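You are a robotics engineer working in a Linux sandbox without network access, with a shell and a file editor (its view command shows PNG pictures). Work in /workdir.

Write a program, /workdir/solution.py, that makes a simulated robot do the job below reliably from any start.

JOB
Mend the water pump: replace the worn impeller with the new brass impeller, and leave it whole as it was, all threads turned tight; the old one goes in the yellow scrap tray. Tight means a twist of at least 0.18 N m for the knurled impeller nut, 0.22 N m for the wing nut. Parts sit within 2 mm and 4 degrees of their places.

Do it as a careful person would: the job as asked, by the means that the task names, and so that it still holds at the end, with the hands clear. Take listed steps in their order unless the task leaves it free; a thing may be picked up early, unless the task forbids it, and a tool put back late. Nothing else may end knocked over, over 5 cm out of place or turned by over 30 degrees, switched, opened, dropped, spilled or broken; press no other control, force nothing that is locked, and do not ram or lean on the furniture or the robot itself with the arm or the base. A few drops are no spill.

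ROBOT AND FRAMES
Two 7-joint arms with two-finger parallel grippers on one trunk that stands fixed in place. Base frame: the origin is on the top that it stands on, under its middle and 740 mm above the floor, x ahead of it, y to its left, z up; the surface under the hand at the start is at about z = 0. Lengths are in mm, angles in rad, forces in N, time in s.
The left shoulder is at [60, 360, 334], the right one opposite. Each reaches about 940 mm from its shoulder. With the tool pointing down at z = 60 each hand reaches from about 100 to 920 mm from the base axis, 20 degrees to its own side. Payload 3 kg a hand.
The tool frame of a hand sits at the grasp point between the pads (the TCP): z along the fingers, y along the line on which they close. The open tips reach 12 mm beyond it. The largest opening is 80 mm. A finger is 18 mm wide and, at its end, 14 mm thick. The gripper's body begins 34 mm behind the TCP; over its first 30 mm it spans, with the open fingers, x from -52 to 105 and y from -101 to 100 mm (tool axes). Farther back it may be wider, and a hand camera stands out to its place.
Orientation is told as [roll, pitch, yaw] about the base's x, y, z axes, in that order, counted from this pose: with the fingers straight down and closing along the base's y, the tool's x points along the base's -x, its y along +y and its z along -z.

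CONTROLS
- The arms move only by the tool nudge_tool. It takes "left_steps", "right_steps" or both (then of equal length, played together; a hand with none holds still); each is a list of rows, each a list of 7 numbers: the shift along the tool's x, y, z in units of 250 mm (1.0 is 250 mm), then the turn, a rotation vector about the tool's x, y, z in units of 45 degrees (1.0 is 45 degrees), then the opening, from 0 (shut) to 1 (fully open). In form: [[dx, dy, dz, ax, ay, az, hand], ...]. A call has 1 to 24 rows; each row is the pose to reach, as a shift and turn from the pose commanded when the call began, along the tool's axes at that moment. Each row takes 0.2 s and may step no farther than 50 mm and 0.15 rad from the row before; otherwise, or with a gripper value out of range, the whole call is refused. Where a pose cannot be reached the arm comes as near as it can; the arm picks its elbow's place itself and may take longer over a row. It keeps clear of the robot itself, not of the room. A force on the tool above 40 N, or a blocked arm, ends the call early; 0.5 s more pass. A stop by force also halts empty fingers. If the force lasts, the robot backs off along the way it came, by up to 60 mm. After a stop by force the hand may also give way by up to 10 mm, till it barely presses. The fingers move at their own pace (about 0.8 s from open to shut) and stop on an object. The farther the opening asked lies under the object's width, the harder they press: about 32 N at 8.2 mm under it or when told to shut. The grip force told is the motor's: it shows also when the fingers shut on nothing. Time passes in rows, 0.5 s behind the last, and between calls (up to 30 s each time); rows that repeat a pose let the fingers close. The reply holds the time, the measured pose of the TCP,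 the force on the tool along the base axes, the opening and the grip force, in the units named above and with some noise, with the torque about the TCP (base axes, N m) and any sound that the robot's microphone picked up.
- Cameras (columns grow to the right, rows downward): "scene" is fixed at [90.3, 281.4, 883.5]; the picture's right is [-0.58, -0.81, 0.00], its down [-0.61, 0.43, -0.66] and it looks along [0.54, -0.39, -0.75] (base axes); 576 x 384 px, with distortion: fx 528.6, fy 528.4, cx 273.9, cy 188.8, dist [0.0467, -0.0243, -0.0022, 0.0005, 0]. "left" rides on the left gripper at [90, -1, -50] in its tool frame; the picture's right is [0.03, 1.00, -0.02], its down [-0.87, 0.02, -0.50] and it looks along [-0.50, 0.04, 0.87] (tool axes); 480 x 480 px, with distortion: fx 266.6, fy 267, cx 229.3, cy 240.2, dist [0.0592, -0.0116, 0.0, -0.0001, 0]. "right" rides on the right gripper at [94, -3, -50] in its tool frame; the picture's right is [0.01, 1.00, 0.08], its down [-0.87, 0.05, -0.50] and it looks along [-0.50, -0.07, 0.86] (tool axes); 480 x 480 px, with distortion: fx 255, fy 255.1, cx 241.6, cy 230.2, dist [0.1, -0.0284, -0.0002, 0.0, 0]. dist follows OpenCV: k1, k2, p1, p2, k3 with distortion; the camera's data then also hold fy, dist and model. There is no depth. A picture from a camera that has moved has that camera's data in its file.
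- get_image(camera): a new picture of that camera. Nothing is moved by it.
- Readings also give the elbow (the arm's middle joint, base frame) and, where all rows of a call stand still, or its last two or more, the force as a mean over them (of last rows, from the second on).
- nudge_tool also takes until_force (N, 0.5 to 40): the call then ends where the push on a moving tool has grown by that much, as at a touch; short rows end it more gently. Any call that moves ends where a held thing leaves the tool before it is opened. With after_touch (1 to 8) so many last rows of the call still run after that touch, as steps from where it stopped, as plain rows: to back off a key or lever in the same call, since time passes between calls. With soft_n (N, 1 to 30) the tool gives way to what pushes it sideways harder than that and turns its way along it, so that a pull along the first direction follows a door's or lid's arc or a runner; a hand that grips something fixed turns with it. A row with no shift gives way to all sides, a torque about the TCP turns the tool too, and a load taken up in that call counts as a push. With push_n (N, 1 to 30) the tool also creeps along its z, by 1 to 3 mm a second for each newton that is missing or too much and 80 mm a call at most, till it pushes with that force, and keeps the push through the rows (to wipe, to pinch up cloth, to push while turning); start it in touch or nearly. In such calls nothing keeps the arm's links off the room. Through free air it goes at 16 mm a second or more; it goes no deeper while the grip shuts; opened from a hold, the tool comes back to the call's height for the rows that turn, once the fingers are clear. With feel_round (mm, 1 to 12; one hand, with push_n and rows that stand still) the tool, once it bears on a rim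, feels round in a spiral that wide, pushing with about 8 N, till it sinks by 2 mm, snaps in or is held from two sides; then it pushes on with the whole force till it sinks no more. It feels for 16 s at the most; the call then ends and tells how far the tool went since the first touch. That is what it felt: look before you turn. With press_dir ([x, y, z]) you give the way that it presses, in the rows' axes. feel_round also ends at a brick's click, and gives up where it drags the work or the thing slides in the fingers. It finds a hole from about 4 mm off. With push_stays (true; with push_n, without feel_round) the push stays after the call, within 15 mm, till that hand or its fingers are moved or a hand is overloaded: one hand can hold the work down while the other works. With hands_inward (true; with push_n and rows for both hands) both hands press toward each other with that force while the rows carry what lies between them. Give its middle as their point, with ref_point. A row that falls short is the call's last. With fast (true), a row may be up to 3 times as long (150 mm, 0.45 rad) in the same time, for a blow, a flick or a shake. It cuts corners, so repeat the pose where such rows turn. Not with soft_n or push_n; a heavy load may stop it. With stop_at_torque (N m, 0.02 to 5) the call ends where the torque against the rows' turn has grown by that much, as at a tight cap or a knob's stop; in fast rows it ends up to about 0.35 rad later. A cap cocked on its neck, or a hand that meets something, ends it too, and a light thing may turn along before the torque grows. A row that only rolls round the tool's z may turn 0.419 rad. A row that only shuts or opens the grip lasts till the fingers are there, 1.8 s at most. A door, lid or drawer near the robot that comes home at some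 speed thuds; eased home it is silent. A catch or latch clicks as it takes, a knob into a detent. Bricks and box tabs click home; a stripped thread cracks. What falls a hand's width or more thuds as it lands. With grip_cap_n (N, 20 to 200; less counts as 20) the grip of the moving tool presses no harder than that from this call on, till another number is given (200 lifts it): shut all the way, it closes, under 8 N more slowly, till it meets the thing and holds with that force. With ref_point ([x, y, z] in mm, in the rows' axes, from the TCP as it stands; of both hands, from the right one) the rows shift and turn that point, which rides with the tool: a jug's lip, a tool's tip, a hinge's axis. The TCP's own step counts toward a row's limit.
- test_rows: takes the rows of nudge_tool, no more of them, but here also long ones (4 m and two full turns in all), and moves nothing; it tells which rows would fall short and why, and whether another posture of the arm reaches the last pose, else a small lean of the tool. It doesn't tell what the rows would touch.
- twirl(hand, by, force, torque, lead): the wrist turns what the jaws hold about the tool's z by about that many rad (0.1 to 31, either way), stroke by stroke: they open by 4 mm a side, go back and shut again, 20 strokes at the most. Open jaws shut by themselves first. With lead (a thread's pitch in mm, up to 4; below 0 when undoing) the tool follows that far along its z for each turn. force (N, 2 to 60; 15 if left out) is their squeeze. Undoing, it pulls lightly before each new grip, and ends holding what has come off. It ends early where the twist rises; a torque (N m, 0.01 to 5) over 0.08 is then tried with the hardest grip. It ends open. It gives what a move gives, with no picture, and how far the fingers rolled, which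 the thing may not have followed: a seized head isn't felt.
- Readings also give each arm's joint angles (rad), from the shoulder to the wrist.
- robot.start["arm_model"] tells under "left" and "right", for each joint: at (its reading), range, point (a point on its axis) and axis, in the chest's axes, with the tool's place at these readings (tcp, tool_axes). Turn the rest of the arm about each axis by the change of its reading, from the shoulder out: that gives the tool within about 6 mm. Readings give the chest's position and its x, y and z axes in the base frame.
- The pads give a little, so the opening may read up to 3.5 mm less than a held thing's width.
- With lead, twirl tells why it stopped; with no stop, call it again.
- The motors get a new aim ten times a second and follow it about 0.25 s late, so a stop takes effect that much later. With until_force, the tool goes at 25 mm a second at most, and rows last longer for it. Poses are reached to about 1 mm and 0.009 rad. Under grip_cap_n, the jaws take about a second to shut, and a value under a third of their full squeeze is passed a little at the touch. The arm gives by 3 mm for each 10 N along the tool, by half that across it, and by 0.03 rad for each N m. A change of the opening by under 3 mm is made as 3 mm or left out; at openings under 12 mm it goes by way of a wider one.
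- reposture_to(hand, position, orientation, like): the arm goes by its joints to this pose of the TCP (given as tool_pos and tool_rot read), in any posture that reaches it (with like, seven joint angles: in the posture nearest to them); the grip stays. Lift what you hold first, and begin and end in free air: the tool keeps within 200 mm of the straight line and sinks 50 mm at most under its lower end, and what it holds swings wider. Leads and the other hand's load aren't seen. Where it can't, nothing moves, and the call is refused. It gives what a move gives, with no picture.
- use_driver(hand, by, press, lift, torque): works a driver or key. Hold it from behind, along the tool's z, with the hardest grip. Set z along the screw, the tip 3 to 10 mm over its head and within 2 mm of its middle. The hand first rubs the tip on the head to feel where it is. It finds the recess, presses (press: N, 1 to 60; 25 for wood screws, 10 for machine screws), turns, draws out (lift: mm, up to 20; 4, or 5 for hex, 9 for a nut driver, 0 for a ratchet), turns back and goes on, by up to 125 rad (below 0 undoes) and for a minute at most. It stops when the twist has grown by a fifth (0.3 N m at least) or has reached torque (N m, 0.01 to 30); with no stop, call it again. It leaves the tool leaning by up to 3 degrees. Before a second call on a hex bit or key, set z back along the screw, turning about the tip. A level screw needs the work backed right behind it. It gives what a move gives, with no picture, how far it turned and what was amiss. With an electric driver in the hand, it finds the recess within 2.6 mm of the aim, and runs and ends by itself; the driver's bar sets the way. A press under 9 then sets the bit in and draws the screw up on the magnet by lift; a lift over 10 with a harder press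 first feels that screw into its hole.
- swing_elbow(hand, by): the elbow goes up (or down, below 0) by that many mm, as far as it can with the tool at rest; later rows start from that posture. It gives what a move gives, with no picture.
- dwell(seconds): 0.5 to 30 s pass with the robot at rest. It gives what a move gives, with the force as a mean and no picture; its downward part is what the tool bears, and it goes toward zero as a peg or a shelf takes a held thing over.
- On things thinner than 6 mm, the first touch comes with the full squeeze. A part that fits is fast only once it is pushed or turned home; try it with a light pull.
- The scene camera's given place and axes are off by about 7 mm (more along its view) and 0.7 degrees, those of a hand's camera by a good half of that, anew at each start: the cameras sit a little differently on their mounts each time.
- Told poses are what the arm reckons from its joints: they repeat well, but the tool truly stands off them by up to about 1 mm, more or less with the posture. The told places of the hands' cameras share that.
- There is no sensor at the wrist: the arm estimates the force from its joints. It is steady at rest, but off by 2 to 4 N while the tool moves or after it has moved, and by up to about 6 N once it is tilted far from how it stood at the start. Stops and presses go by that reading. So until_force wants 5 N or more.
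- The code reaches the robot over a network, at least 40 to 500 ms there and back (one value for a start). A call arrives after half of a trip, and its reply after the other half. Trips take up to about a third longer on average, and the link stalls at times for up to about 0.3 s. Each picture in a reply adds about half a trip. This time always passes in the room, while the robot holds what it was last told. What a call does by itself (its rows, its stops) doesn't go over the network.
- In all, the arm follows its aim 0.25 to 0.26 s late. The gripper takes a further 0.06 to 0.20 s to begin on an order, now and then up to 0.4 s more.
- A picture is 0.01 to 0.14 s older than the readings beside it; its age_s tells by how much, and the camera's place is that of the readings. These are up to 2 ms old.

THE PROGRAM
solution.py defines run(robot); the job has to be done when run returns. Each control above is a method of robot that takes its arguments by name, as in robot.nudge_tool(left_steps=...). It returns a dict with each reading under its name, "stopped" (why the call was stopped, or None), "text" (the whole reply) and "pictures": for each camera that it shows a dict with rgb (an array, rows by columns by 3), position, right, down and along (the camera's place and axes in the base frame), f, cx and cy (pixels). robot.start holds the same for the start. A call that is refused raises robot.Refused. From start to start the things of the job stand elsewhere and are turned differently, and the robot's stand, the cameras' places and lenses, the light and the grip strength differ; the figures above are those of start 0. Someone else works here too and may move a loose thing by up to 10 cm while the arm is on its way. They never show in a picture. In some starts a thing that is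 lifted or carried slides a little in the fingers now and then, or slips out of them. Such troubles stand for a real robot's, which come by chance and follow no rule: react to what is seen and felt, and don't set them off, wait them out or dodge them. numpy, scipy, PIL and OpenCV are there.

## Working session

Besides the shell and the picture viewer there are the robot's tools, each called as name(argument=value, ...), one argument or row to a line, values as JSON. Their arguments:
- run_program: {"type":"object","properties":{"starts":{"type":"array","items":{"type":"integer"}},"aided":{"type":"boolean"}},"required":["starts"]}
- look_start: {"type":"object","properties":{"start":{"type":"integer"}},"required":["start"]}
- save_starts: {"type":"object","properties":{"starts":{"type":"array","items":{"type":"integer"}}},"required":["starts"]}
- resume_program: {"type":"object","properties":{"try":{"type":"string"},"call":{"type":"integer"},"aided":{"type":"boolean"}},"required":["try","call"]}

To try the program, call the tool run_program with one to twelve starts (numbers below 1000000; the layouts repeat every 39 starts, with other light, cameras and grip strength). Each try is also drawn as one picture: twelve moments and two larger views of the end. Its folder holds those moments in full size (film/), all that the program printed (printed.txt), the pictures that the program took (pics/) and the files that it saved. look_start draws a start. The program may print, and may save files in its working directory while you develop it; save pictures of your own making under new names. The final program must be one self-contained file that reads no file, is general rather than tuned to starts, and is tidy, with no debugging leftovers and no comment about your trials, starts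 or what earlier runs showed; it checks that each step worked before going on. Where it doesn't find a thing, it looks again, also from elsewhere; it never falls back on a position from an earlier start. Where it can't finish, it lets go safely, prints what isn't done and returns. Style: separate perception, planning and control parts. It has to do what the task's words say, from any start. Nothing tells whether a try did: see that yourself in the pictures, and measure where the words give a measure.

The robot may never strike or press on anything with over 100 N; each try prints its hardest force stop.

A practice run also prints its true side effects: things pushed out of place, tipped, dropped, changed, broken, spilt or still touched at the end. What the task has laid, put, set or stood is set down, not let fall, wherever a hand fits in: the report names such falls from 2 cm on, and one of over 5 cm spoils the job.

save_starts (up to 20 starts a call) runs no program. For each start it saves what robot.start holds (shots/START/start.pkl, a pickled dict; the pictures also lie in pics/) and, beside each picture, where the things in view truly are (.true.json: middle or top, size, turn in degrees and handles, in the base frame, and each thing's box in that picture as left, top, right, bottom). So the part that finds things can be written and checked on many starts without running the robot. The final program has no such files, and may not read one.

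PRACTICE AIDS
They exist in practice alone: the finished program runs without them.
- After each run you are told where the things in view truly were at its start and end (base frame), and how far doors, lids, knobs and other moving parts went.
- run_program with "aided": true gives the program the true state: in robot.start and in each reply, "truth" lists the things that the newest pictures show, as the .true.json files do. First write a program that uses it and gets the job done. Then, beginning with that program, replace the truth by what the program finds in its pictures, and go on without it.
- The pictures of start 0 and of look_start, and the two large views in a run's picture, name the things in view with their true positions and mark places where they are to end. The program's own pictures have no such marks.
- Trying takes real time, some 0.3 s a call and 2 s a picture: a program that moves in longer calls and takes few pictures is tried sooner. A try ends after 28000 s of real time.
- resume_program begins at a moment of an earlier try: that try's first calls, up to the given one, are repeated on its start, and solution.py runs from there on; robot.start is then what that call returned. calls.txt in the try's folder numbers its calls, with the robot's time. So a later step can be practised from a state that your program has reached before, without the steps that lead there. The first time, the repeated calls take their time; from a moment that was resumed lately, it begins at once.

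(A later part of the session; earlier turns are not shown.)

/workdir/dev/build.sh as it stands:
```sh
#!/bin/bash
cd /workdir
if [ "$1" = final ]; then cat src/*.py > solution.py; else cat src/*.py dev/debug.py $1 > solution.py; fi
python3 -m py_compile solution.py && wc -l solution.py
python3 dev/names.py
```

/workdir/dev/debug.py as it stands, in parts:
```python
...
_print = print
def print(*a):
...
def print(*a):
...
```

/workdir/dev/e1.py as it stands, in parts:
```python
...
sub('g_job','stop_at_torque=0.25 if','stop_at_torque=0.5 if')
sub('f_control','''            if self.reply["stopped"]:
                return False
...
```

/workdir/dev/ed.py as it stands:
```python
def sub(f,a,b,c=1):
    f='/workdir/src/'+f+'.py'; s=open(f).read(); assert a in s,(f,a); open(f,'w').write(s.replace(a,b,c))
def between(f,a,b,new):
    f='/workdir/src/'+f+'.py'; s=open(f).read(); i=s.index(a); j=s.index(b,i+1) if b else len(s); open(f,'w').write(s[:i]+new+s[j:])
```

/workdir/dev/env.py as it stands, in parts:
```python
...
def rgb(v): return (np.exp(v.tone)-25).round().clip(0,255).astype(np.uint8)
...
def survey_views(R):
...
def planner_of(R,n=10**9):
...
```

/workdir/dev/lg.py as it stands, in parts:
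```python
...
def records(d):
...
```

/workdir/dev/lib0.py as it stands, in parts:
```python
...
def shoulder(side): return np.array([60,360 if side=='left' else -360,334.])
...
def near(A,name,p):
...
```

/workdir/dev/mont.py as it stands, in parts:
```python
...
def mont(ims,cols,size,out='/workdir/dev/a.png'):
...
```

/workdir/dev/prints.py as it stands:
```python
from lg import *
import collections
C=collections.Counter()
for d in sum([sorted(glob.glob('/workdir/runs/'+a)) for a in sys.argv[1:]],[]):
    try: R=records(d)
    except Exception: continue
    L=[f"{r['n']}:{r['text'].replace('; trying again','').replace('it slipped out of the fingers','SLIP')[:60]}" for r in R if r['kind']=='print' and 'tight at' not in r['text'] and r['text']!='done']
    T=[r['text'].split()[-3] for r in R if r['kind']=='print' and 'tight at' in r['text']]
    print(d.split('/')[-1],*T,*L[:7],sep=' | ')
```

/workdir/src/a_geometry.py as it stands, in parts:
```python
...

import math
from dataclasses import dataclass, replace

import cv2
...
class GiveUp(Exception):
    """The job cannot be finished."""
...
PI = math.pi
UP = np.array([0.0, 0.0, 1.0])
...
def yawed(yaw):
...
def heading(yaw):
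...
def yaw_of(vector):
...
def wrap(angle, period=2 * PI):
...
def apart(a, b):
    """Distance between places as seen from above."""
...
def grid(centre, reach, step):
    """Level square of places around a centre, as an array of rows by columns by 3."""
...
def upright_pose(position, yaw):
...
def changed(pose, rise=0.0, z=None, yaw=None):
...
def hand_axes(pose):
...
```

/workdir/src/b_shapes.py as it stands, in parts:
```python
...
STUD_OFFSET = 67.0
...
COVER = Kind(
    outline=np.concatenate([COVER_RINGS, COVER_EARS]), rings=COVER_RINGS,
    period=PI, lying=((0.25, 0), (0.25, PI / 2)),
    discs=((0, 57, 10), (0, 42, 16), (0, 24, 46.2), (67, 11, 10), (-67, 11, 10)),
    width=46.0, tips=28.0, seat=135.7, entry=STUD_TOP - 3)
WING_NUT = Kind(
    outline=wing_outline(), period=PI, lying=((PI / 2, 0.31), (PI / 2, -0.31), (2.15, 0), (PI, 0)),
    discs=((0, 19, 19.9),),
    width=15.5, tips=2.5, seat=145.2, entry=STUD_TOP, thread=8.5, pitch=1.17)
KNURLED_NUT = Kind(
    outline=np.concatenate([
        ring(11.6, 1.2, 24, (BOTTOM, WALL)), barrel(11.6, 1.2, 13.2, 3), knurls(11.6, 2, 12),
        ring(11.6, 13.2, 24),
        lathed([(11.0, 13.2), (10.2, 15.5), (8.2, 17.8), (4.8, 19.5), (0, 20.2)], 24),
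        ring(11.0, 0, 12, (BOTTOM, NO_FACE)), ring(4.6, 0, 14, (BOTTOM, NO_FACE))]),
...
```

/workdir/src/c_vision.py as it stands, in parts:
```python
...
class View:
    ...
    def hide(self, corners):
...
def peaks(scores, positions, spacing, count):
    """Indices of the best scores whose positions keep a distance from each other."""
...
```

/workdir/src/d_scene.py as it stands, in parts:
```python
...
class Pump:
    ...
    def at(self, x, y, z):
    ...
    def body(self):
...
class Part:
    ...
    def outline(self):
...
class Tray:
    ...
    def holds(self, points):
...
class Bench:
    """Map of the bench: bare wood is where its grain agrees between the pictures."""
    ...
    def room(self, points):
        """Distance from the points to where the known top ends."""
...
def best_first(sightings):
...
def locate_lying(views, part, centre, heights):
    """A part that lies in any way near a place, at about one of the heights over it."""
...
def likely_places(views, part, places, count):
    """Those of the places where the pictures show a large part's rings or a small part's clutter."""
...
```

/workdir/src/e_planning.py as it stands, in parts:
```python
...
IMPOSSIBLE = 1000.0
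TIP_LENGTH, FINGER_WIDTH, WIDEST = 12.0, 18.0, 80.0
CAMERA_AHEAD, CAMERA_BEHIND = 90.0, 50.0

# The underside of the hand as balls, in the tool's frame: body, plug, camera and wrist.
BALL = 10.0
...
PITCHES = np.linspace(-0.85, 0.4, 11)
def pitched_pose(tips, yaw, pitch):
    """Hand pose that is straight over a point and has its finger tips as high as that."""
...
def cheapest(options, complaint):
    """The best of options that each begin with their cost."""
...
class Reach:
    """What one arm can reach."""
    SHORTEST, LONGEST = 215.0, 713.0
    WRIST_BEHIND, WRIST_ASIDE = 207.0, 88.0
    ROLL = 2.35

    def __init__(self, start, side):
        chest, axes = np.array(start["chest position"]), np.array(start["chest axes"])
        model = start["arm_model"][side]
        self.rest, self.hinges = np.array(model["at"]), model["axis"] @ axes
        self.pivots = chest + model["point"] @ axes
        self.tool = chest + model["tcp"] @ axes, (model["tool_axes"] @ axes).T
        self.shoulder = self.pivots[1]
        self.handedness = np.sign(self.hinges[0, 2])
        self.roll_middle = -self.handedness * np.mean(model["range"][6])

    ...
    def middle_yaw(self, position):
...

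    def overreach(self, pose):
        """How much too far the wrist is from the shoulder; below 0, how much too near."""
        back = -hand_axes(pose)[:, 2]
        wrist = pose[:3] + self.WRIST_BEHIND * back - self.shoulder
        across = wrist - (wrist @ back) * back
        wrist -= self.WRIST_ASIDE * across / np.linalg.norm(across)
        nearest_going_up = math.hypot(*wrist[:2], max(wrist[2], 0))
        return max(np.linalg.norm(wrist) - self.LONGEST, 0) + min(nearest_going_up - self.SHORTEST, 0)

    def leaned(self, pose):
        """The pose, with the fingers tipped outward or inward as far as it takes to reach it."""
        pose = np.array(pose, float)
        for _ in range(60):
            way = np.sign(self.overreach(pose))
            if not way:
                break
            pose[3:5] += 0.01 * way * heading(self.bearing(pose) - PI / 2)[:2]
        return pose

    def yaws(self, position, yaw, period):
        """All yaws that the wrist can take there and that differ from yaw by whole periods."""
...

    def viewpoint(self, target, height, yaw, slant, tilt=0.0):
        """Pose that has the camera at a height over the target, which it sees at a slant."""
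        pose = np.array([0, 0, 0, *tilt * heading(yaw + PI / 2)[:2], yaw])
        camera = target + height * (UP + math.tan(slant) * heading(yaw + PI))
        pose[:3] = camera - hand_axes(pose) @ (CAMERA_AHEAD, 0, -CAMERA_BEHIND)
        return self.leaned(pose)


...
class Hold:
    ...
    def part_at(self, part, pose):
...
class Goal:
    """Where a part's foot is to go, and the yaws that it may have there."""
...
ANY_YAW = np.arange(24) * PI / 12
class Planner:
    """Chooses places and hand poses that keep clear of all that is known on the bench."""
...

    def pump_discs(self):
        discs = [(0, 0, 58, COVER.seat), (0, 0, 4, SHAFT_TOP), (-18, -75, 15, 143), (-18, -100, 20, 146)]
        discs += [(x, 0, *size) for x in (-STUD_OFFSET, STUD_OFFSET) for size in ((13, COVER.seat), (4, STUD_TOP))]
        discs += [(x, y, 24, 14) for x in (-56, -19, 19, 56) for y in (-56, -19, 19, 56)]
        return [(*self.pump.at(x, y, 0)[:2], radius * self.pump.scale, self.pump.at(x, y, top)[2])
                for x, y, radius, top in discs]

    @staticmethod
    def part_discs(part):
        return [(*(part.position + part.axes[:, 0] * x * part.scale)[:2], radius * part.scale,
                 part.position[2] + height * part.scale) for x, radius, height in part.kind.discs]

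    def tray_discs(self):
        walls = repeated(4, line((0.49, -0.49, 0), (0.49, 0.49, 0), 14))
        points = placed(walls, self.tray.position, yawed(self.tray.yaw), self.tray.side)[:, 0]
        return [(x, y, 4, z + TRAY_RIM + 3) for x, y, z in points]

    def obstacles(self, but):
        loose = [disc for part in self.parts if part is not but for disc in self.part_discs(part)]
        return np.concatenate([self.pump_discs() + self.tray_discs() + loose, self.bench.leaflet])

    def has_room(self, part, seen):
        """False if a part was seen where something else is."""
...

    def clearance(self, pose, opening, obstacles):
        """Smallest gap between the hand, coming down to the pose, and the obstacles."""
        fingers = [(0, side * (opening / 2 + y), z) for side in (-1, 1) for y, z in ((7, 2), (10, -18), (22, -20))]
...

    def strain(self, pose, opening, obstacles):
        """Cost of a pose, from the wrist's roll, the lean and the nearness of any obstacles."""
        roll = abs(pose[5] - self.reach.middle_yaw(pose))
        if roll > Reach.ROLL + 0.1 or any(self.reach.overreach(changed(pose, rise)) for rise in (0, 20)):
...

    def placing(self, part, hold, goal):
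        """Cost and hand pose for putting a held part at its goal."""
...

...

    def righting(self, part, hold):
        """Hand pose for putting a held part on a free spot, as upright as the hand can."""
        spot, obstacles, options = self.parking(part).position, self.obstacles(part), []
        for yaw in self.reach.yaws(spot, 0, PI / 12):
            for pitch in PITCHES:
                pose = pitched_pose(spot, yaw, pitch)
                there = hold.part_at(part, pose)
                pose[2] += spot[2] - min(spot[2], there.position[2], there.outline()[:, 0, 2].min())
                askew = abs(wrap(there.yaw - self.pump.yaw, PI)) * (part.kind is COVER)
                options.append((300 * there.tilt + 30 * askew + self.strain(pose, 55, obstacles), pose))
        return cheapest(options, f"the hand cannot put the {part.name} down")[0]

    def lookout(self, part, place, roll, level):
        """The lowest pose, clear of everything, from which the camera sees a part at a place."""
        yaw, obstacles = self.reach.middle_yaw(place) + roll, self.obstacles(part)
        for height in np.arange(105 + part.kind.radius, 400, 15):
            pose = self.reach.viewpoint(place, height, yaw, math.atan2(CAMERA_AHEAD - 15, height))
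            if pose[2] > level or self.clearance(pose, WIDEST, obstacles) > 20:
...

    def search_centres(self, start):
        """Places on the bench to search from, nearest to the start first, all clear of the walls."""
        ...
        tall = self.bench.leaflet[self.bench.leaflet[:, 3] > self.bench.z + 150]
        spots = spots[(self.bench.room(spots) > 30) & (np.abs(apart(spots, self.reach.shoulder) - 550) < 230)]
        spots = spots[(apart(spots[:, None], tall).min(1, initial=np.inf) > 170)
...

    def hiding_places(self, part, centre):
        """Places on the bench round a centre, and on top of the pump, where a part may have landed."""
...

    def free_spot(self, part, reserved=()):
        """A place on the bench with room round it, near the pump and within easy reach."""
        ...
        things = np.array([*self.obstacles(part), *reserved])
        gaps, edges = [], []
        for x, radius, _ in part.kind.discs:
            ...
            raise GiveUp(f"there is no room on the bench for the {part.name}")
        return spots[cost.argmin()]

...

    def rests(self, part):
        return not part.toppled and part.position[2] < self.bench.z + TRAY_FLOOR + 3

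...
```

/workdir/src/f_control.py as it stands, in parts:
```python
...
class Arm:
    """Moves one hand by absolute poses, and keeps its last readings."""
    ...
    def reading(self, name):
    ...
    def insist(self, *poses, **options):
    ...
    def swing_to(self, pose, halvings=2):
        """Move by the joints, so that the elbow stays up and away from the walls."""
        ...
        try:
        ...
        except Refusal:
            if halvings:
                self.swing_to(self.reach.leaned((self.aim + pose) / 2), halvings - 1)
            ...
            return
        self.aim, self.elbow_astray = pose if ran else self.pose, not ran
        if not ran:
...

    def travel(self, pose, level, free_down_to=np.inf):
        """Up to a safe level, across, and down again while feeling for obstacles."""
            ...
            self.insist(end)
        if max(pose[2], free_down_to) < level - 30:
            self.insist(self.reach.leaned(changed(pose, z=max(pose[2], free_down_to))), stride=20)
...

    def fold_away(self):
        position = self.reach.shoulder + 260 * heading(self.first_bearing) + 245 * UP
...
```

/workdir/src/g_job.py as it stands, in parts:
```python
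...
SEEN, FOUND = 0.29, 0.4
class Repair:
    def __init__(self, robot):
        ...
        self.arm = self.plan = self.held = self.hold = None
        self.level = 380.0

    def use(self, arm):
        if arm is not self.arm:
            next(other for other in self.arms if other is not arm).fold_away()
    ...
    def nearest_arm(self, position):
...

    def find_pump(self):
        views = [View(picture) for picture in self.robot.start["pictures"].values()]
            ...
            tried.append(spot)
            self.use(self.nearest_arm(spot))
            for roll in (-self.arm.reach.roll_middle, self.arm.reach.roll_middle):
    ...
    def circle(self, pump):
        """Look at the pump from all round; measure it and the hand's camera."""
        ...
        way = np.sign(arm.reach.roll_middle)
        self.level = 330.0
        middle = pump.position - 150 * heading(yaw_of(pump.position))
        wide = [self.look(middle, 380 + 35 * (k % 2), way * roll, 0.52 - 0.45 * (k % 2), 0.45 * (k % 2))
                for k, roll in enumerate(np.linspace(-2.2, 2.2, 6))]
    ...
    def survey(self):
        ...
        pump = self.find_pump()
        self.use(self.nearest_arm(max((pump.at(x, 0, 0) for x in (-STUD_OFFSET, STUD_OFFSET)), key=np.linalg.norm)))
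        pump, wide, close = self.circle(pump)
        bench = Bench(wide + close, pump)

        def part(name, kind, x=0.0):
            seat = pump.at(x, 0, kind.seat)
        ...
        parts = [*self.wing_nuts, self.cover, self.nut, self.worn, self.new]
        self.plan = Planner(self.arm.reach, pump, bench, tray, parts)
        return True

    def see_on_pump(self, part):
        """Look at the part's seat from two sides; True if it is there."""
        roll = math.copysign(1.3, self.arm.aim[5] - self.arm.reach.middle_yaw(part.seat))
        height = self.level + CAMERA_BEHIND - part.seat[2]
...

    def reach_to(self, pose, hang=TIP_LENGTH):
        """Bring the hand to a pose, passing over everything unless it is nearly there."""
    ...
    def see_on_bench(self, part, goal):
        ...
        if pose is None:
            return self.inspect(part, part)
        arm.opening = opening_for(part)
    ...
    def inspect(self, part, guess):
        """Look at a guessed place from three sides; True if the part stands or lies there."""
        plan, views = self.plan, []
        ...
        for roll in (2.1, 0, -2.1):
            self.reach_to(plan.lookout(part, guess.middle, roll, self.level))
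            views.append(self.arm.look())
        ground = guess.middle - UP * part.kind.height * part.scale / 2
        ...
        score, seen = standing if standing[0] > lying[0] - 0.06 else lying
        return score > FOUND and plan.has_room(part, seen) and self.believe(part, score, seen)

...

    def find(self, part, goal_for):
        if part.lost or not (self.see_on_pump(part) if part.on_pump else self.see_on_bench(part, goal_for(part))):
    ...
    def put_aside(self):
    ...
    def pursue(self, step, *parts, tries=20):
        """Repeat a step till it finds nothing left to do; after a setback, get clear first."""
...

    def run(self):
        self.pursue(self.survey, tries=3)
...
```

```bash
cd /workdir/dev; python3 - <<'E'
from ed import *
sub('a_geometry','import math\n','import math\nfrom contextlib import suppress\n')
# reach
sub('e_planning','''    WRIST_BEHIND, WRIST_ASIDE = 207.0, 88.0
''','''    UPPER_ARM, FOREARM, FOREARM_CRANK = 326.6, 392.8, 0.212
    WRIST_BEHIND, WRIST_ASIDE = 207.0, 88.0
''')
between('e_planning','    def overreach(','    def leaned(','''    def wrist(self, pose):
        """The wrist's place, counted from the shoulder."""
        back = -hand_axes(pose)[:, 2]
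        flange = pose[:3] + self.WRIST_BEHIND * back - self.shoulder
        across = flange - (flange @ back) * back
        return flange - self.WRIST_ASIDE * across / np.linalg.norm(across)

    def overreach(self, pose):
        """How much too far the wrist is from the shoulder; below 0, how much too near."""
        x, y, z = self.wrist(pose)
        too_far, too_near = math.hypot(x, y, z) - self.LONGEST, math.hypot(x, y, max(z, 0)) - self.SHORTEST
        return max(too_far, 0) + min(too_near, 0)

    def drags_elbow(self, pose):
        """Whether the hand leans sideways on so straight a wrist that the elbow swings out."""
        wrist = self.wrist(pose)
        span = np.linalg.norm(wrist)
        corner = math.acos((span ** 2 + self.FOREARM ** 2 - self.UPPER_ARM ** 2) / (2 * span * self.FOREARM))
        outward, sideways, _ = -hand_axes(pose)[:, 2] @ yawed(yaw_of(wrist))
        bend = math.acos(-outward) + math.asin(wrist[2] / span) - corner - self.FOREARM_CRANK
        return bend < -0.2 or abs(sideways) > 0.12 + 0.8 * max(bend, 0)

    def allows(self, pose):
        return not (abs(self.roll(pose)) > self.ROLL + 0.1 or self.overreach(pose)
                    or self.overreach(changed(pose, rise=20)) or self.drags_elbow(pose))

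''')
sub('e_planning','''    def wrist(self, pose):''','''    def roll(self, pose):
        return pose[5] - self.middle_yaw(pose)

    def wrist(self, pose):''')
between('e_planning','        roll = abs(pose[5] - self.reach.middle_yaw(pose))','    def placing(','''        if not self.reach.allows(pose):
            return np.inf
        gap = np.inf if obstacles is None else self.clearance(pose, opening, obstacles)
        nearness = 0.2 * max(0, 25 - gap) ** 2 + IMPOSSIBLE * (gap < 0)
        return self.reach.roll(pose) ** 2 + 60 * np.linalg.norm(pose[3:5]) + nearness

''')
sub('e_planning','''    def viewpoint(''','''    def detour(self, start, end):
        """Poses on the way at which the hand turns, if it would else pass close by the trunk."""
        line = np.linspace(start, end, 9)
        if apart(line, TRUNK).min() > 165:
            return []
        position = 210 * heading(yaw_of(line[4])) + line[4, 2] * UP
        return [self.leaned(upright_pose(position, self.middle_yaw(position) + self.roll(pose)))
                for pose in (start, end)]

    def viewpoint(''')
sub('e_planning','''# The underside of the hand''','''# The robot's own trunk and the feet of its arms, as upright cylinders: x, y, radius and top.
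TRUNK = (0, 0, 25, 900)
ROBOT_DISCS = [TRUNK, (0, 0, 55, 100), (60, 360, 90, 450), (60, -360, 90, 450)]

# The underside of the hand''')
sub('e_planning','self.pump_discs() + self.tray_discs() + loose','ROBOT_DISCS + self.pump_discs() + self.tray_discs() + loose')
between('e_planning','    def righting(','    def lookout(','''    def righting(self, part, hold):
        """Hand pose for putting a held part on a free spot, as upright as the hand can."""
        obstacles, options = self.obstacles(part), []
        for spot in self.free_spots(part, 4):
            for yaw in self.reach.yaws(spot, 0, PI / 12):
                strains = [self.strain(pitched_pose(spot, yaw, pitch), 55, obstacles) for pitch in PITCHES]
                no_new_grip = np.mean(np.array(strains) >= IMPOSSIBLE)
                for pitch in PITCHES:
                    pose = pitched_pose(spot, yaw, pitch)
                    there = hold.part_at(part, pose)
                    pose[2] += spot[2] - min(spot[2], there.position[2], there.outline()[:, 0, 2].min())
                    askew = abs(wrap(there.yaw - self.pump.yaw, PI)) * (part.kind is COVER)
                    cost = 300 * there.tilt * (1 + no_new_grip) + 30 * askew
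                    options.append((cost + self.strain(pose, 55, obstacles), pose))
        return cheapest(options, f"the hand cannot put the {part.name} down")[0]

''')
sub('e_planning','(np.abs(apart(spots, self.reach.shoulder) - 550) < 230)','(np.abs(apart(spots, self.reach.shoulder) - Reach.EASIEST) < 180)')
sub('e_planning','SHORTEST, LONGEST = 215.0, 713.0','SHORTEST, EASIEST, LONGEST = 215.0, 600.0, 713.0')
between('e_planning','    def free_spot(','        gaps, edges = [], []','''    def free_spots(self, part, count):
        """The best places on the bench that have room round them and are within easy reach."""
        spots = grid(self.pump.position, 500, 10).reshape(-1, 3)
        spots = spots[(self.bench.room(spots) > 20) & ~self.tray.holds(spots)]
        things = self.obstacles(part)
        for cover in self.parts:
            if cover.kind is COVER and cover.on_pump and cover is not part:
                parked = replace(cover, position=self.free_spots(cover, 1)[0])
                things = np.vstack([things, self.part_discs(parked)])
''')
between('e_planning','        return spots[cost.argmin()]','    def rests(','''        return spots[peaks(-cost, spots, 50, count)]

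    def parking(self, part):
        square = np.array([part.yaw + wrap(self.pump.yaw - part.yaw, PI)])
        return Goal(self.free_spots(part, 1)[0], square if part.kind is COVER else ANY_YAW)

''')
# arm
between('f_control','            if halvings:','        self.aim, self.elbow_astray = pose','''            if not halvings:
                raise
            self.swing_to(self.reach.leaned((self.aim + pose) / 2), halvings - 1)
            return self.swing_to(pose, halvings - 1)
''')
between('f_control','    def travel(','        if max(pose[2], free_down_to) < level','''    def cross(self, end):
        """Go to a pose through free air; a held part is turned first and then carried straight."""
        start = self.aim
        if self.opening and (self.elbow_astray or np.linalg.norm(end[:3] - start[:3]) > 25):
            return self.swing_to(end)
        roll = self.reach.roll(end) - self.reach.roll(start)
        if self.elbow_astray or abs(roll) > 0.2:
            self.swing_to(changed(start, yaw=start[5] + roll))
        self.insist(end)

    def travel(self, pose, level, free_down_to=np.inf):
        """Up to a safe level, across, and down again while feeling for obstacles."""
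        start, end = (self.reach.leaned(changed(p, z=max(p[2], level))) for p in (self.aim, pose))
        if start[2] > self.aim[2] + 2 or self.opening > self.width + 3:
            self.insist(start, stride=25)
        for stage in (*self.reach.detour(start, end), end):
            self.cross(stage)
''')
between('f_control','    def fold_away(',None,'''    def fold_away(self, work):
        """Draw the hand up and in, and turn it aside if the work is that near."""
        for bearing in self.first_bearing + np.sign(self.reach.shoulder[1]) * np.arange(0, 1.5, 0.1):
            position = self.reach.shoulder + 260 * heading(bearing) + 245 * UP
            if apart(position, work) > 350:
                break
        self.swing_to(upright_pose(position, bearing))


''')
# job
between('g_job','    def use(self','    def find_pump(','''    def choose_arm(self, *places):
        """Take the arm that reaches the places best, and get the other out of its way."""
        arm, idle = sorted(self.arms, key=lambda arm: np.abs(apart(places, arm.reach.shoulder) - Reach.EASIEST).max())
        if arm is not self.arm:
            idle.fold_away(places[0])
        self.arm = arm
        arm.opening = WIDEST

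    def look(self, target, height, roll, slant=0.5, tilt=0.0):
        reach = self.arm.reach
        with suppress(Refusal):
            self.arm.travel(reach.viewpoint(target, height, reach.middle_yaw(target) + roll, slant, tilt),
                            self.level)
        return self.arm.look()

''')
sub('g_job','self.use(self.nearest_arm(spot))','self.choose_arm(spot)')
sub('g_job','self.use(self.nearest_arm(max((pump.at(x, 0, 0) for x in (-STUD_OFFSET, STUD_OFFSET)), key=np.linalg.norm)))','self.choose_arm(pump.at(-STUD_OFFSET, 0, 0), pump.at(STUD_OFFSET, 0, 0))')
sub('g_job','''        middle = pump.position - 150 * heading(yaw_of(pump.position))
''','''        middle = max(np.linalg.norm(pump.position) - 150, 275) * heading(yaw_of(pump.position))
        middle += next(self.survey_shifts) @ yawed(pump.yaw).T
''')
sub('g_job','''        self.level = 380.0
''','''        self.level = 380.0
        self.survey_shifts = iter(np.array([(0, 0, 0), (60, 90, 0), (-70, 50, 0)]))
        self.agenda = [("find the pump, the tray and the brass impeller", self.survey, None)]
''')
sub('g_job','self.arm.aim[5] - self.arm.reach.middle_yaw(part.seat)','self.arm.reach.roll(self.arm.aim)')
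sub('g_job','            return self.inspect(part, part)','            return self.believe(part, *self.inspect(part, part), FOUND)')
between('g_job','    @staticmethod\n    def believe','    def reach_to(','''    @staticmethod
    def believe(part, score, seen, enough=SEEN):
        if score > enough:
            part.position, part.axes, part.lost = seen.position, seen.axes, False
        return score > enough

''')
sub('g_job','"""Look at a guessed place from three sides; True if the part stands or lies there."""','"""Look at a guessed place from three sides; return the part\'s score and pose there."""')
sub('g_job','''            self.reach_to(plan.lookout(part, guess.middle, roll, self.level))
''','''            with suppress(Refusal):
                self.reach_to(plan.lookout(part, guess.middle, roll, self.level))
''')
between('g_job','        return score > FOUND and plan.has_room','    def find(self','''        return score * plan.has_room(part, seen), seen

    def scan(self, part, centre):
        """Look round a place from above; return the likeliest poses of the part there."""
        plan, self.arm.opening = self.plan, WIDEST
        height = self.level + CAMERA_BEHIND + 30 - centre[2]
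        views = [self.look(centre, height, roll, 0.35) for roll in np.linspace(-2.2, 2.2, 4)]
        bench, top = plan.hiding_places(part, centre)
        count, heights = (10, (-6, 0, 6)) if part.kind.thread else (3, range(-18, 19, 6))
        guesses = [locate_lying(views, part, place, heights) for place in likely_places(views, part, top, count)]
        for view in views:
            view.hide(plan.pump.body())
        guesses += [locate_lying(views, part, place, (0,)) for place in likely_places(views, part, bench, count)]
        return [guess for score, guess in best_first(guesses)[:5] if score > 0.25 and plan.has_room(part, guess)]

    def hunt(self, part):
        """Search the bench and the top of the pump, outward from where the part last was."""
        sightings, inspected = [], []
        for centre in self.plan.search_centres(part.position):
            for guess in self.scan(part, centre):
                if all(apart(guess.middle, place) > 15 for place in inspected):
                    inspected.append(guess.middle)
                    sightings.append(self.inspect(part, guess))
                    if self.believe(part, *sightings[-1], FOUND):
                        return
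        for score, seen in best_first(sightings):
            if self.plan.in_the_open(part, seen) and self.believe(part, score, seen):
                return
        raise GiveUp(f"the {part.name} was not found")

''')
sub('e_planning','''    def clearance(''','''    def in_the_open(self, part, seen):
        obstacles = self.obstacles(part)
        return min(self.bench.room(seen.middle), (apart(obstacles, seen.middle) - obstacles[:, 2]).min()) > 10

    def clearance(''')
sub('g_job','''        self.plan = Planner(self.arm.reach, pump, bench, tray, parts)
''','''        self.plan = Planner(self.arm.reach, pump, bench, tray, parts)
''')
between('g_job','    def run(self):',None,'''    def withdraw(self):
        """Put down whatever the hand still holds, and lift it clear."""
        if self.held:
            self.put_aside()
        self.arm.insist(self.arm.reach.leaned(changed(self.arm.aim, z=self.level + 60)), stride=15)
        return True

    def steps(self):
        """The job in its order: what each step is called, its method, and its part."""
        steps = [("take off", self.park, part) for part in (*self.wing_nuts, self.cover, self.nut)]
        steps += [("scrap", self.scrap, self.worn)]
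        steps += [("fit", self.fit, part) for part in (self.new, self.nut, self.cover, *self.wing_nuts)]
        return steps + [("check on", self.scrap, self.worn)]

    def run(self):
        steps = []
        try:
            self.pursue(self.survey, tries=3)
            steps = self.steps()
            while steps:
                self.pursue(*steps[0][1:])
                steps.pop(0)
            print("The pump is mended.")
        except GiveUp as reason:
            left = ", ".join(f"{verb} the {part.name}" for verb, _, part in steps)
            print(f"Giving up, as {reason}. Not done: {left or 'the whole job'}.")
        finally:
            with suppress(GiveUp):
                self.pursue(self.withdraw, tries=3)


def run(robot):
    Repair(robot).run()
''')
sub('g_job','''        self.agenda = [("find the pump, the tray and the brass impeller", self.survey, None)]
''','')
E
sed -i "s/r\['text'\]!='done'/'mended' not in r['text']/" prints.py
cat > x1.py <<'E'

def run(robot):
    np.set_printoptions(suppress=True,precision=2,linewidth=250)
    a=Arm(robot,'right'); a.opening=0
    p0=a.pose
    for name,t in (('mid',upright_pose((600,-100,300),1)),('pump',upright_pose((712,-21,170),1)),('table',upright_pose((560,-150,-5),1)),('wall',upright_pose((600,-420,400),1)),('leaflet',upright_pose((761,-296,150),1))):
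        try:
            a.swing_to(t,0); _print(name,'ok',a.pose)
        except Setback as e: _print(name,e,a.pose)
E
./build.sh dev/x1.py
```

```text
1850 solution.py
```

```bash
cd /workdir/dev; cat > x1.py <<'E'

def run(robot):
    np.set_printoptions(suppress=True,precision=2,linewidth=250)
    a=Arm(robot,'right'); a.opening=0
    a.swing_to(upright_pose((560,-150,300),2),1)
    for z in (120,60,40,25,15,10,5):
        try:
            a.swing_to(upright_pose((560,-150,z),2),0); _print(z,'ok',a.pose,a.reading('force'))
        except Setback as e: _print(z,e,a.pose)
E
./build.sh dev/x1.py
```

```text
1850 solution.py
```

resume_program(
  try="033_start11",
  call=167,
)

```text
start 11: the program ran to its end; ended at 379 s after 8 calls; force stops 0; side effects: wp wing0 is still touched; picture: runs/037_start11/film.png
truly, at the start (base frame, mm): new brass impeller middle [569.0, -4.0, 12.0], turned 179.0 degrees; pump inlet cover middle [712.0, -21.0, 179.0], turned -167.0 degrees; knurled impeller nut middle [712.0, -21.0, 179.0], turned -33.0 degrees; wing nut middle [787.0, -4.0, 175.0], turned -167.0 degrees; wing nut middle [638.0, -39.0, 176.0], turned 125.0 degrees; pan top [395.0, -109.0, 1.0], turned -161.0 degrees; leaflet middle [761.0, -296.0, 140.0], turned -168.0 degrees
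truly, at the end (base frame, mm): new brass impeller middle [569.0, -4.0, 12.0], turned 179.0 degrees; pump inlet cover middle [712.0, -21.0, 179.0], turned -167.0 degrees; knurled impeller nut middle [712.0, -21.0, 179.0], turned -33.0 degrees; wing nut middle [560.0, -148.0, 8.0], turned -65.0 degrees; wing nut middle [492.0, 68.0, 8.0], turned 105.0 degrees; pan top [395.0, -109.0, 1.0], turned -161.0 degrees; yellow scrap tray middle [395.0, -109.0, 13.0], turned -161.0 degrees; leaflet middle [761.0, -296.0, 140.0], turned -168.0 degrees
120 ok [ 560.  -149.5  119.9   -0.    -0.     2. ] [-0.8 -0.9  1.7]
60 ok [ 560.2 -149.7   59.9   -0.    -0.     2. ] [-1.3 -0.6  0.2]
40 ok [ 560.2 -149.7   40.2   -0.    -0.     2. ] [ 0.  -0.5  0.4]
25 ok [ 560.2 -149.6   24.8   -0.    -0.     2. ] [ 0.  -0.3  0.6]
15 ok [ 560.4 -149.5   15.    -0.    -0.     2. ] [-0.3 -0.3 -0.1]
10 ok [ 560.4 -149.3   12.6   -0.    -0.     2. ] [-0.4  0.9  4.4]
5 ok [ 560.5 -149.2   12.5   -0.    -0.     2. ] [-5.3 -1.9 16.6]
```

```bash
cd /workdir/dev; python3 - <<'E'
from ed import *
sub('e_planning','''        too_far, too_near = math.hypot(x, y, z) - self.LONGEST, math.hypot(x, y, max(z, 0)) - self.SHORTEST
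        return max(too_far, 0) + min(too_near, 0)
''','''        back_to_wall = max(0, -heading(self.bearing(pose)) @ self.wall_side - 0.3)
        shortest = self.SHORTEST + 140 * back_to_wall
        return max(math.hypot(x, y, z) - self.LONGEST, 0) + min(math.hypot(x, y, max(z, 0)) - shortest, 0)
''')
sub('e_planning','''        self.shoulder = self.pivots[1]
''','''        self.shoulder = self.pivots[1]
        self.wall_side = np.zeros(3)    # the elbow of a folded arm must not jut out this way
''')
sub('g_job','''        self.level = 330.0
''','''        self.level, arm.reach.wall_side = 330.0, arm.reach.wall_side
''')
sub('g_job','''        self.level, arm.reach.wall_side = 330.0, arm.reach.wall_side
''','''        self.level = 330.0
''')
sub('g_job','''        bench = Bench(wide + close, pump)
''','''        bench = Bench(wide + close, pump)
        self.arm.reach.wall_side = heading(pump.yaw - PI / 2)
''')
E
./build.sh
```

```text
1844 solution.py
```

run_program(
  starts=[3,11,32,14,15,16,18,19],
  aided=true,
)

```text
start 3: the program ran to its end; ended at 1756 s after 866 calls; force stops 0; side effects: none; picture: runs/038_start3/film.png
truly, at the start (base frame, mm): new brass impeller middle [769.0, 87.0, 6.0], turned -75.0 degrees; pump inlet cover middle [719.0, -71.0, 158.0], turned -168.0 degrees; knurled impeller nut middle [719.0, -71.0, 159.0], turned -59.0 degrees; wing nut middle [787.0, -56.0, 156.0], turned 120.0 degrees; wing nut middle [651.0, -86.0, 155.0], turned -167.0 degrees; pan top [434.0, -82.0, -4.0], turned 149.0 degrees; leaflet middle [798.0, -276.0, 119.0], turned -174.0 degrees; yellow scrap tray middle [434.0, -82.0, 7.0], turned 149.0 degrees
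truly, at the end (base frame, mm): new brass impeller middle [719.0, -72.0, 134.0], turned -166.0 degrees; pump inlet cover middle [719.0, -71.0, 158.0], turned -167.0 degrees; knurled impeller nut middle [719.0, -71.0, 158.0], turned -149.0 degrees; wing nut middle [787.0, -56.0, 154.0], turned -46.0 degrees; wing nut middle [651.0, -86.0, 154.0], turned 132.0 degrees; worn impeller middle [436.0, -80.0, 10.0], turned -138.0 degrees; pan top [434.0, -82.0, -4.0], turned 149.0 degrees; yellow scrap tray middle [434.0, -82.0, 7.0], turned 149.0 degrees
865 The pump is mended.

start 11: the program ran to its end; ended at 1517 s after 754 calls; force stops 0; side effects: none; picture: runs/038_start11/film.png
truly, at the start (base frame, mm): new brass impeller middle [569.0, -4.0, 12.0], turned 179.0 degrees; pump inlet cover middle [712.0, -21.0, 179.0], turned -167.0 degrees; knurled impeller nut middle [712.0, -21.0, 179.0], turned -33.0 degrees; wing nut middle [787.0, -4.0, 175.0], turned -167.0 degrees; wing nut middle [638.0, -39.0, 176.0], turned 125.0 degrees; pan top [395.0, -109.0, 1.0], turned -161.0 degrees; leaflet middle [761.0, -296.0, 140.0], turned -168.0 degrees
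truly, at the end (base frame, mm): new brass impeller middle [712.0, -22.0, 153.0], turned -106.0 degrees; pump inlet cover middle [713.0, -22.0, 179.0], turned -166.0 degrees; knurled impeller nut middle [712.0, -21.0, 179.0], turned -169.0 degrees; wing nut middle [787.0, -4.0, 175.0], turned -17.0 degrees; wing nut middle [638.0, -39.0, 175.0], turned 4.0 degrees; worn impeller middle [396.0, -110.0, 16.0], turned 177.0 degrees; pan top [395.0, -109.0, 1.0], turned -161.0 degrees; yellow scrap tray middle [395.0, -109.0, 13.0], turned -161.0 degrees
753 The pump is mended.

start 32: the program ran to its end; ended at 238 s after 153 calls; force stops 0; side effects: wp wing1 is still touched; picture: runs/038_start32/film.png
truly, at the start (base frame, mm): new brass impeller middle [13.0, -146.0, 5.0], turned -71.0 degrees; pump inlet cover middle [183.0, 42.0, 153.0], turned -97.0 degrees; wing nut middle [192.0, 109.0, 150.0], turned -78.0 degrees; wing nut middle [175.0, -25.0, 151.0], turned 14.0 degrees; pan top [242.0, -232.0, -4.0], turned -83.0 degrees; leaflet middle [448.0, 88.0, 132.0], turned -96.0 degrees; yellow scrap tray middle [242.0, -232.0, 7.0], turned -83.0 degrees
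truly, at the end (base frame, mm): new brass impeller middle [13.0, -146.0, 5.0], turned -71.0 degrees; pump inlet cover middle [183.0, 42.0, 153.0], turned -97.0 degrees; knurled impeller nut middle [183.0, 42.0, 155.0], turned 141.0 degrees; wing nut middle [192.0, 109.0, 150.0], turned -78.0 degrees; wing nut middle [149.0, 175.0, 203.0], turned -50.0 degrees; leaflet middle [448.0, 88.0, 132.0], turned -96.0 degrees
145 Giving up, as the arm was stopped on its way. Not done: take off the first wing nut, take off the second wing nut, take off the cover, take off the knurled nut, scrap the worn impeller, fit the brass impeller, fit the knurled nut, fit the cover, fit the first wing nut, fit the second wing nut, check on the worn impeller.

start 14: the program ran to its end; ended at 1608 s after 804 calls; force stops 0; side effects: none; picture: runs/038_start14/film.png
truly, at the start (base frame, mm): new brass impeller middle [513.0, -112.0, 13.0], turned 175.0 degrees; pump inlet cover middle [614.0, -257.0, 177.0], turned 178.0 degrees; knurled impeller nut middle [614.0, -257.0, 179.0], turned 164.0 degrees; wing nut middle [690.0, -260.0, 173.0], turned 178.0 degrees; wing nut middle [539.0, -255.0, 173.0], turned 178.0 degrees; pan top [334.0, -189.0, 2.0], turned 165.0 degrees; leaflet middle [663.0, -516.0, 137.0], turned -180.0 degrees
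truly, at the end (base frame, mm): new brass impeller middle [614.0, -257.0, 151.0], turned 178.0 degrees; pump inlet cover middle [614.0, -258.0, 177.0], turned 178.0 degrees; knurled impeller nut middle [614.0, -257.0, 177.0], turned 6.0 degrees; wing nut middle [690.0, -260.0, 173.0], turned -56.0 degrees; wing nut middle [539.0, -255.0, 173.0], turned -68.0 degrees; worn impeller middle [335.0, -189.0, 17.0], turned 147.0 degrees; pan top [334.0, -189.0, 3.0], turned 165.0 degrees; yellow scrap tray middle [334.0, -189.0, 14.0], turned 165.0 degrees
803 The pump is mended.

start 15: the program ran to its end; ended at 1558 s after 718 calls; force stops 0; side effects: none; picture: runs/038_start15/film.png
truly, at the start (base frame, mm): new brass impeller middle [471.0, 21.0, 14.0], turned -13.0 degrees; pump inlet cover middle [617.0, -107.0, 178.0], turned -179.0 degrees; knurled impeller nut middle [617.0, -107.0, 178.0], turned -57.0 degrees; wing nut middle [692.0, -105.0, 174.0], turned -83.0 degrees; wing nut middle [542.0, -109.0, 174.0], turned 49.0 degrees; pan top [394.0, -132.0, 4.0], turned -169.0 degrees; leaflet middle [665.0, -373.0, 131.0], turned -173.0 degrees
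truly, at the end (base frame, mm): new brass impeller middle [617.0, -107.0, 152.0], turned -60.0 degrees; pump inlet cover middle [617.0, -107.0, 178.0], turned -179.0 degrees; knurled impeller nut middle [617.0, -107.0, 177.0], turned -2.0 degrees; wing nut middle [692.0, -105.0, 173.0], turned 36.0 degrees; wing nut middle [542.0, -109.0, 173.0], turned -128.0 degrees; worn impeller middle [393.0, -133.0, 19.0], turned 167.0 degrees; pan top [394.0, -132.0, 4.0], turned -169.0 degrees; yellow scrap tray middle [394.0, -132.0, 16.0], turned -169.0 degrees; leaflet middle [665.0, -373.0, 131.0], turned -173.0 degrees
717 The pump is mended.

start 16: the program ran to its end; ended at 1200 s after 651 calls; force stops 0; side effects: none; picture: runs/038_start16/film.png
truly, at the start (base frame, mm): new brass impeller middle [449.0, -65.0, 14.0], turned 99.0 degrees; pump inlet cover middle [607.0, -156.0, 174.0], turned 176.0 degrees; knurled impeller nut middle [607.0, -156.0, 174.0], turned 150.0 degrees; wing nut middle [680.0, -161.0, 171.0], turned -78.0 degrees; wing nut middle [534.0, -151.0, 171.0], turned 31.0 degrees; pan top [400.0, -207.0, 3.0], turned 168.0 degrees; leaflet middle [549.0, -431.0, 142.0], turned 176.0 degrees
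truly, at the end (base frame, mm): new brass impeller middle [607.0, -156.0, 148.0], turned 58.0 degrees; pump inlet cover middle [607.0, -156.0, 174.0], turned 176.0 degrees; knurled impeller nut middle [607.0, -156.0, 173.0], turned -10.0 degrees; wing nut middle [680.0, -161.0, 169.0], turned -112.0 degrees; wing nut middle [534.0, -151.0, 169.0], turned -101.0 degrees; worn impeller middle [401.0, -208.0, 17.0], turned 152.0 degrees; pan top [400.0, -207.0, 3.0], turned 168.0 degrees; yellow scrap tray middle [400.0, -207.0, 13.0], turned 168.0 degrees; leaflet middle [549.0, -431.0, 142.0], turned 176.0 degrees
650 The pump is mended.

start 18: the program ran to its end; ended at 1657 s after 793 calls; force stops 0; side effects: none; picture: runs/038_start18/film.png
truly, at the start (base frame, mm): new brass impeller middle [554.0, -81.0, 7.0], turned 93.0 degrees; pump inlet cover middle [646.0, -198.0, 150.0], turned 178.0 degrees; knurled impeller nut middle [646.0, -198.0, 149.0], turned 178.0 degrees; wing nut middle [712.0, -201.0, 146.0], turned -89.0 degrees; wing nut middle [581.0, -195.0, 147.0], turned -126.0 degrees; pan top [367.0, -218.0, -1.0], turned 173.0 degrees; leaflet middle [551.0, -475.0, 132.0], turned 178.0 degrees; yellow scrap tray middle [367.0, -218.0, 11.0], turned 173.0 degrees
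truly, at the end (base frame, mm): new brass impeller middle [646.0, -198.0, 127.0], turned 178.0 degrees; pump inlet cover middle [646.0, -197.0, 150.0], turned 178.0 degrees; knurled impeller nut middle [646.0, -198.0, 149.0], turned -172.0 degrees; wing nut middle [712.0, -201.0, 146.0], turned 73.0 degrees; wing nut middle [581.0, -195.0, 146.0], turned -135.0 degrees; worn impeller middle [367.0, -219.0, 12.0], turned 173.0 degrees; pan top [367.0, -218.0, -1.0], turned 173.0 degrees; yellow scrap tray middle [367.0, -218.0, 11.0], turned 173.0 degrees; leaflet middle [551.0, -475.0, 132.0], turned 178.0 degrees
792 The pump is mended.

start 19: the program ran to its end; ended at 1479 s after 808 calls; force stops 0; side effects: none; picture: runs/038_start19/film.png
truly, at the start (base frame, mm): new brass impeller middle [507.0, -145.0, 7.0], turned -12.0 degrees; pump inlet cover middle [644.0, -238.0, 154.0], turned 176.0 degrees; knurled impeller nut middle [644.0, -238.0, 155.0], turned -131.0 degrees; wing nut middle [711.0, -243.0, 150.0], turned 176.0 degrees; wing nut middle [576.0, -233.0, 150.0], turned 176.0 degrees; pan top [326.0, -235.0, -2.0], turned 171.0 degrees
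truly, at the end (base frame, mm): new brass impeller middle [644.0, -238.0, 131.0], turned 56.0 degrees; pump inlet cover middle [644.0, -237.0, 154.0], turned 176.0 degrees; knurled impeller nut middle [644.0, -238.0, 154.0], turned 122.0 degrees; wing nut middle [711.0, -243.0, 150.0], turned -26.0 degrees; wing nut middle [576.0, -233.0, 150.0], turned -24.0 degrees; worn impeller middle [342.0, -229.0, 11.0], turned 147.0 degrees; pan top [326.0, -235.0, -2.0], turned 171.0 degrees; yellow scrap tray middle [326.0, -235.0, 10.0], turned 171.0 degrees
807 The pump is mended.
```

```bash
cd /workdir/dev; python3 prints.py '038*' | cut -c1-200; python3 lg.py 038_start32 see,stop | head -24 | cut -c1-260; python3 wall.py '038*'; cat > bmap.py <<'E'
from env import *
R=records(sys.argv[1]); plan,P=planner_of(R,30); pump=plan.pump; b=plan.bench
V=survey_views(R)
im=np.zeros((*b.top.shape,3),np.uint8); im[b.top]=(120,90,50)
px=lambda p:tuple(((np.array(p[:2])-b.places[0,0,:2])/b.CELL).round().astype(int))
mk=lambda n,k,x=0:Part(n,k,pump.scale,pump.at(x,0,k.seat),pump.at(x,0,k.seat),yawed(pump.yaw))
parts=[mk('w',WING_NUT,-67),mk('w',WING_NUT,67),mk('c',COVER),mk('k',KNURLED_NUT)]; plan.parts=[P['brass impeller']]+parts
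for p in parts: p.position=plan.parking(p).position; print(p.name,p.position)
for d in plan.obstacles(None): cv2.circle(im,px(d),int(d[2]/b.CELL),(255,255,255),1)
mont([im[::-1]]+[rgb(v) for v in V[:7]],4,400)
E
python3 bmap.py 038_start32
```

```text
038_start11 | 0.55 | 0.64 | 0.78
038_start14 | 0.36 | 1.11 | 0.81 | 212:SLIP | 331:SLIP | 693:SLIP
038_start15 | 0.39 | 0.83 | 0.65
038_start16 | 0.35 | 0.99 | 0.80
038_start18 | 0.43 | 0.97 | 0.78
038_start19 | 0.37 | 0.64 | 0.74
038_start3 | 0.52 | 0.59 | 0.94
038_start32 | 88:the arm was stopped on its way | 91:the arm was stopped on its way | 94:the arm was stopped on its way | 97:the arm was stopped on its way | 100:the arm was stopped on its way | 103:t
6 SEE sight_pump {'position': array([180.2,  36.4,  -0.1]), 'yaw': np.float64(1.44), 'scale': np.float64(0.9794223759566988)}
21 SEE measure_pump [{'position': array([186.7,  43.6,  -7.8]), 'yaw': np.float64(1.4354656189194892), 'scale': np.float64(0.9707692636675417)}, array([ 1.8,  6.1, 12.9, -0. ,  0. , -0. ])]
29 SEE measure_pump [{'position': array([182.7,  42.6,  -9.6]), 'yaw': np.float64(1.4427787190704273), 'scale': np.float64(1.0220878168630627)}, array([ 0.3,  5.7, -5.5,  0. ,  0. ,  0. ])]
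29 SEE find_tray {'position': array([ 242.5, -232.3,   -9.6]), 'yaw': np.float64(0.10612498168448477), 'side': np.float64(142.0543351946396)}
29 SEE best_first standing brass impeller 0.57 [  12.2 -146.5   -9.6] rise -125.1 err [-0.8 -0.5 -1.3] dyaw 1.8 tilt 0/0
29 SEE best_first standing brass impeller 0.13 [197.4 391.7  -9.6] rise -125.1 err [184.4 537.7  -1.3] dyaw -20.6 tilt 0/0
29 SEE best_first standing brass impeller 0.12 [ 113.9 -308.5   -9.6] rise -125.1 err [ 100.9 -162.5   -1.3] dyaw 8.3 tilt 0/0
29 SEE best_first standing brass impeller 0.13 [ 27.3 304.3  -9.6] rise -125.1 err [ 14.3 450.3  -1.3] dyaw -15.0 tilt 0/0
29 SEE best_first standing brass impeller 0.14 [373.9 -45.2  -9.7] rise -125.1 err [360.9 100.8  -1.3] dyaw -27.8 tilt 0/0
29 SEE best_first standing brass impeller 0.13 [ 139.3 -302.9   -9.6] rise -125.1 err [ 126.3 -156.9   -1.3] dyaw 21.3 tilt 0/0
34 SEE see_on_pump on_seat first wing nut 0.58 [174.4 -24.8 141.1] rise 2.3 err [-0.6  0.2  0.3] dyaw -0.2 tilt 0/0
76 SEE see_on_pump on_seat first wing nut 0.58 [174.2 -25.1 145.5] rise 6.8 err [-0.8 -0.1  0.8] dyaw 0.0 tilt 0/0
88 t172 reach_to/travel/cross [146.8 172.8 208.5] 0.026 0.209 2.588 F[ 2. -1. -0.] Mz-0.02 w15.2 g33 HELD [-1.5 -0.5  7.3] tilt 2 right hand out of reach, approached as far as the arm can: row 6 (row 6: the arm would meet the other arm; short by 30.0 mm and 0.
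91 t175 reach_to/travel/cross [147.  172.7 208.6] 0.026 0.209 2.588 F[ 2. -1. -0.] Mz-0.01 w15.2 g33 HELD [-0.7 -1.   6.6] tilt 2 right hand out of reach, approached as far as the arm can: row 1 (row 1: the arm would meet the other arm; short by 30.0 mm and 0.
94 t178 reach_to/travel/cross [146.9 172.7 209.7] 0.026 0.209 2.588 F[ 2. -0. -1.] Mz-0.06 w15.2 g33 HELD [-0.8 -1.   7.7] tilt 2 right hand out of reach, approached as far as the arm can: row 1 (row 1: the arm would meet the other arm; short by 30.0 mm and 0.
97 t181 reach_to/travel/cross [146.9 172.7 209.7] 0.026 0.209 2.588 F[ 2. -0. -0.] Mz-0.07 w15.2 g33 HELD [-0.8 -1.   7.7] tilt 2 right hand out of reach, approached as far as the arm can: row 1 (row 1: the arm would meet the other arm; short by 30.0 mm and 0.
100 t184 reach_to/travel/cross [147.  172.7 209.7] 0.026 0.209 2.588 F[ 2. -0. -0.] Mz-0.06 w15.2 g34 HELD [-0.9 -1.   7.7] tilt 2 right hand out of reach, approached as far as the arm can: row 1 (row 1: the arm would meet the other arm; short by 30.0 mm and 0
103 t186 reach_to/travel/cross [146.9 172.7 209.6] 0.026 0.209 2.588 F[ 2. -0. -1.] Mz-0.05 w15.2 g33 HELD [-0.8 -1.   7.6] tilt 2 right hand out of reach, approached as far as the arm can: row 1 (row 1: the arm would meet the other arm; short by 30.0 mm and 0
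106 t189 reach_to/travel/cross [147.  172.7 209.7] 0.026 0.209 2.588 F[ 2. -0. -0.] Mz-0.06 w15.2 g33 HELD [-0.9 -1.   7.7] tilt 2 right hand out of reach, approached as far as the arm can: row 1 (row 1: the arm would meet the other arm; short by 30.0 mm and 0
109 t192 reach_to/travel/cross [147.  172.7 209.7] 0.026 0.209 2.588 F[ 2. -0. -0.] Mz-0.07 w15.2 g33 HELD [-0.9 -1.   7.7] tilt 2 right hand out of reach, approached as far as the arm can: row 1 (row 1: the arm would meet the other arm; short by 30.0 mm and 0
112 t195 reach_to/travel/cross [146.9 172.7 209.7] 0.026 0.209 2.588 F[ 2. -0. -0.] Mz-0.04 w15.2 g33 HELD [-0.8 -1.   7.7] tilt 2 right hand out of reach, approached as far as the arm can: row 1 (row 1: the arm would meet the other arm; short by 30.0 mm and 0
115 t198 reach_to/travel/cross [146.9 172.7 209.6] 0.026 0.209 2.588 F[ 2. -0. -0.] Mz-0.07 w15.2 g32 HELD [-0.8 -1.   7.6] tilt 2 right hand out of reach, approached as far as the arm can: row 1 (row 1: the arm would meet the other arm; short by 30.0 mm and 0
118 t201 reach_to/travel/cross [146.9 172.7 209.7] 0.026 0.209 2.588 F[ 2. -0. -0.] Mz-0.06 w15.2 g33 HELD [-0.8 -1.   7.7] tilt 2 right hand out of reach, approached as far as the arm can: row 1 (row 1: the arm would meet the other arm; short by 30.0 mm and 0
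121 t204 reach_to/travel/cross [146.9 172.7 209.6] 0.026 0.209 2.588 F[ 2. -0. -0.] Mz-0.06 w15.2 g33 HELD [-0.8 -1.   7.6] tilt 2 right hand out of reach, approached as far as the arm can: row 1 (row 1: the arm would meet the other arm; short by 30.0 mm and 0
038_start11 right shoulder 207 first 202 elbow 187 223 ['park', 'unscrew', 'spin'] tool 384 352 ['carry', 'reach_to'] False
038_start14 right shoulder 263 first 269 elbow 166 453 ['travel', 'cross', 'swing_to'] tool 265 248 ['set_down', 'carry'] False
038_start15 right shoulder 144 first 150 elbow 108 9 ['travel', 'cross', 'swing_to'] tool 410 9 ['look', 'travel'] False
038_start16 right shoulder 141 first 137 elbow 89 9 ['travel', 'cross', 'swing_to'] tool 413 9 ['look', 'travel'] False
038_start18 right shoulder 199 first 194 elbow 139 411 ['travel', 'cross', 'swing_to'] tool 297 712 ['reach_to', 'travel'] False
038_start19 right shoulder 219 first 224 elbow 130 457 ['travel', 'cross', 'swing_to'] tool 421 9 ['look', 'travel'] False
/038_start3 right shoulder 244 first 249 elbow 197 753 ['fit', 'bring_out', 'lower'] tool 138 747 ['reach_to', 'travel'] False
038_start32 right shoulder 455 first 615 elbow 406 41 ['park', 'unscrew', 'spin'] tool 324 18 ['look', 'travel'] False
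w [142.7  202.55  -9.62]
w [ 22.7  162.55  -9.62]
c [252.7  232.55  -9.62]
k [282.7  352.55  -9.62]
```

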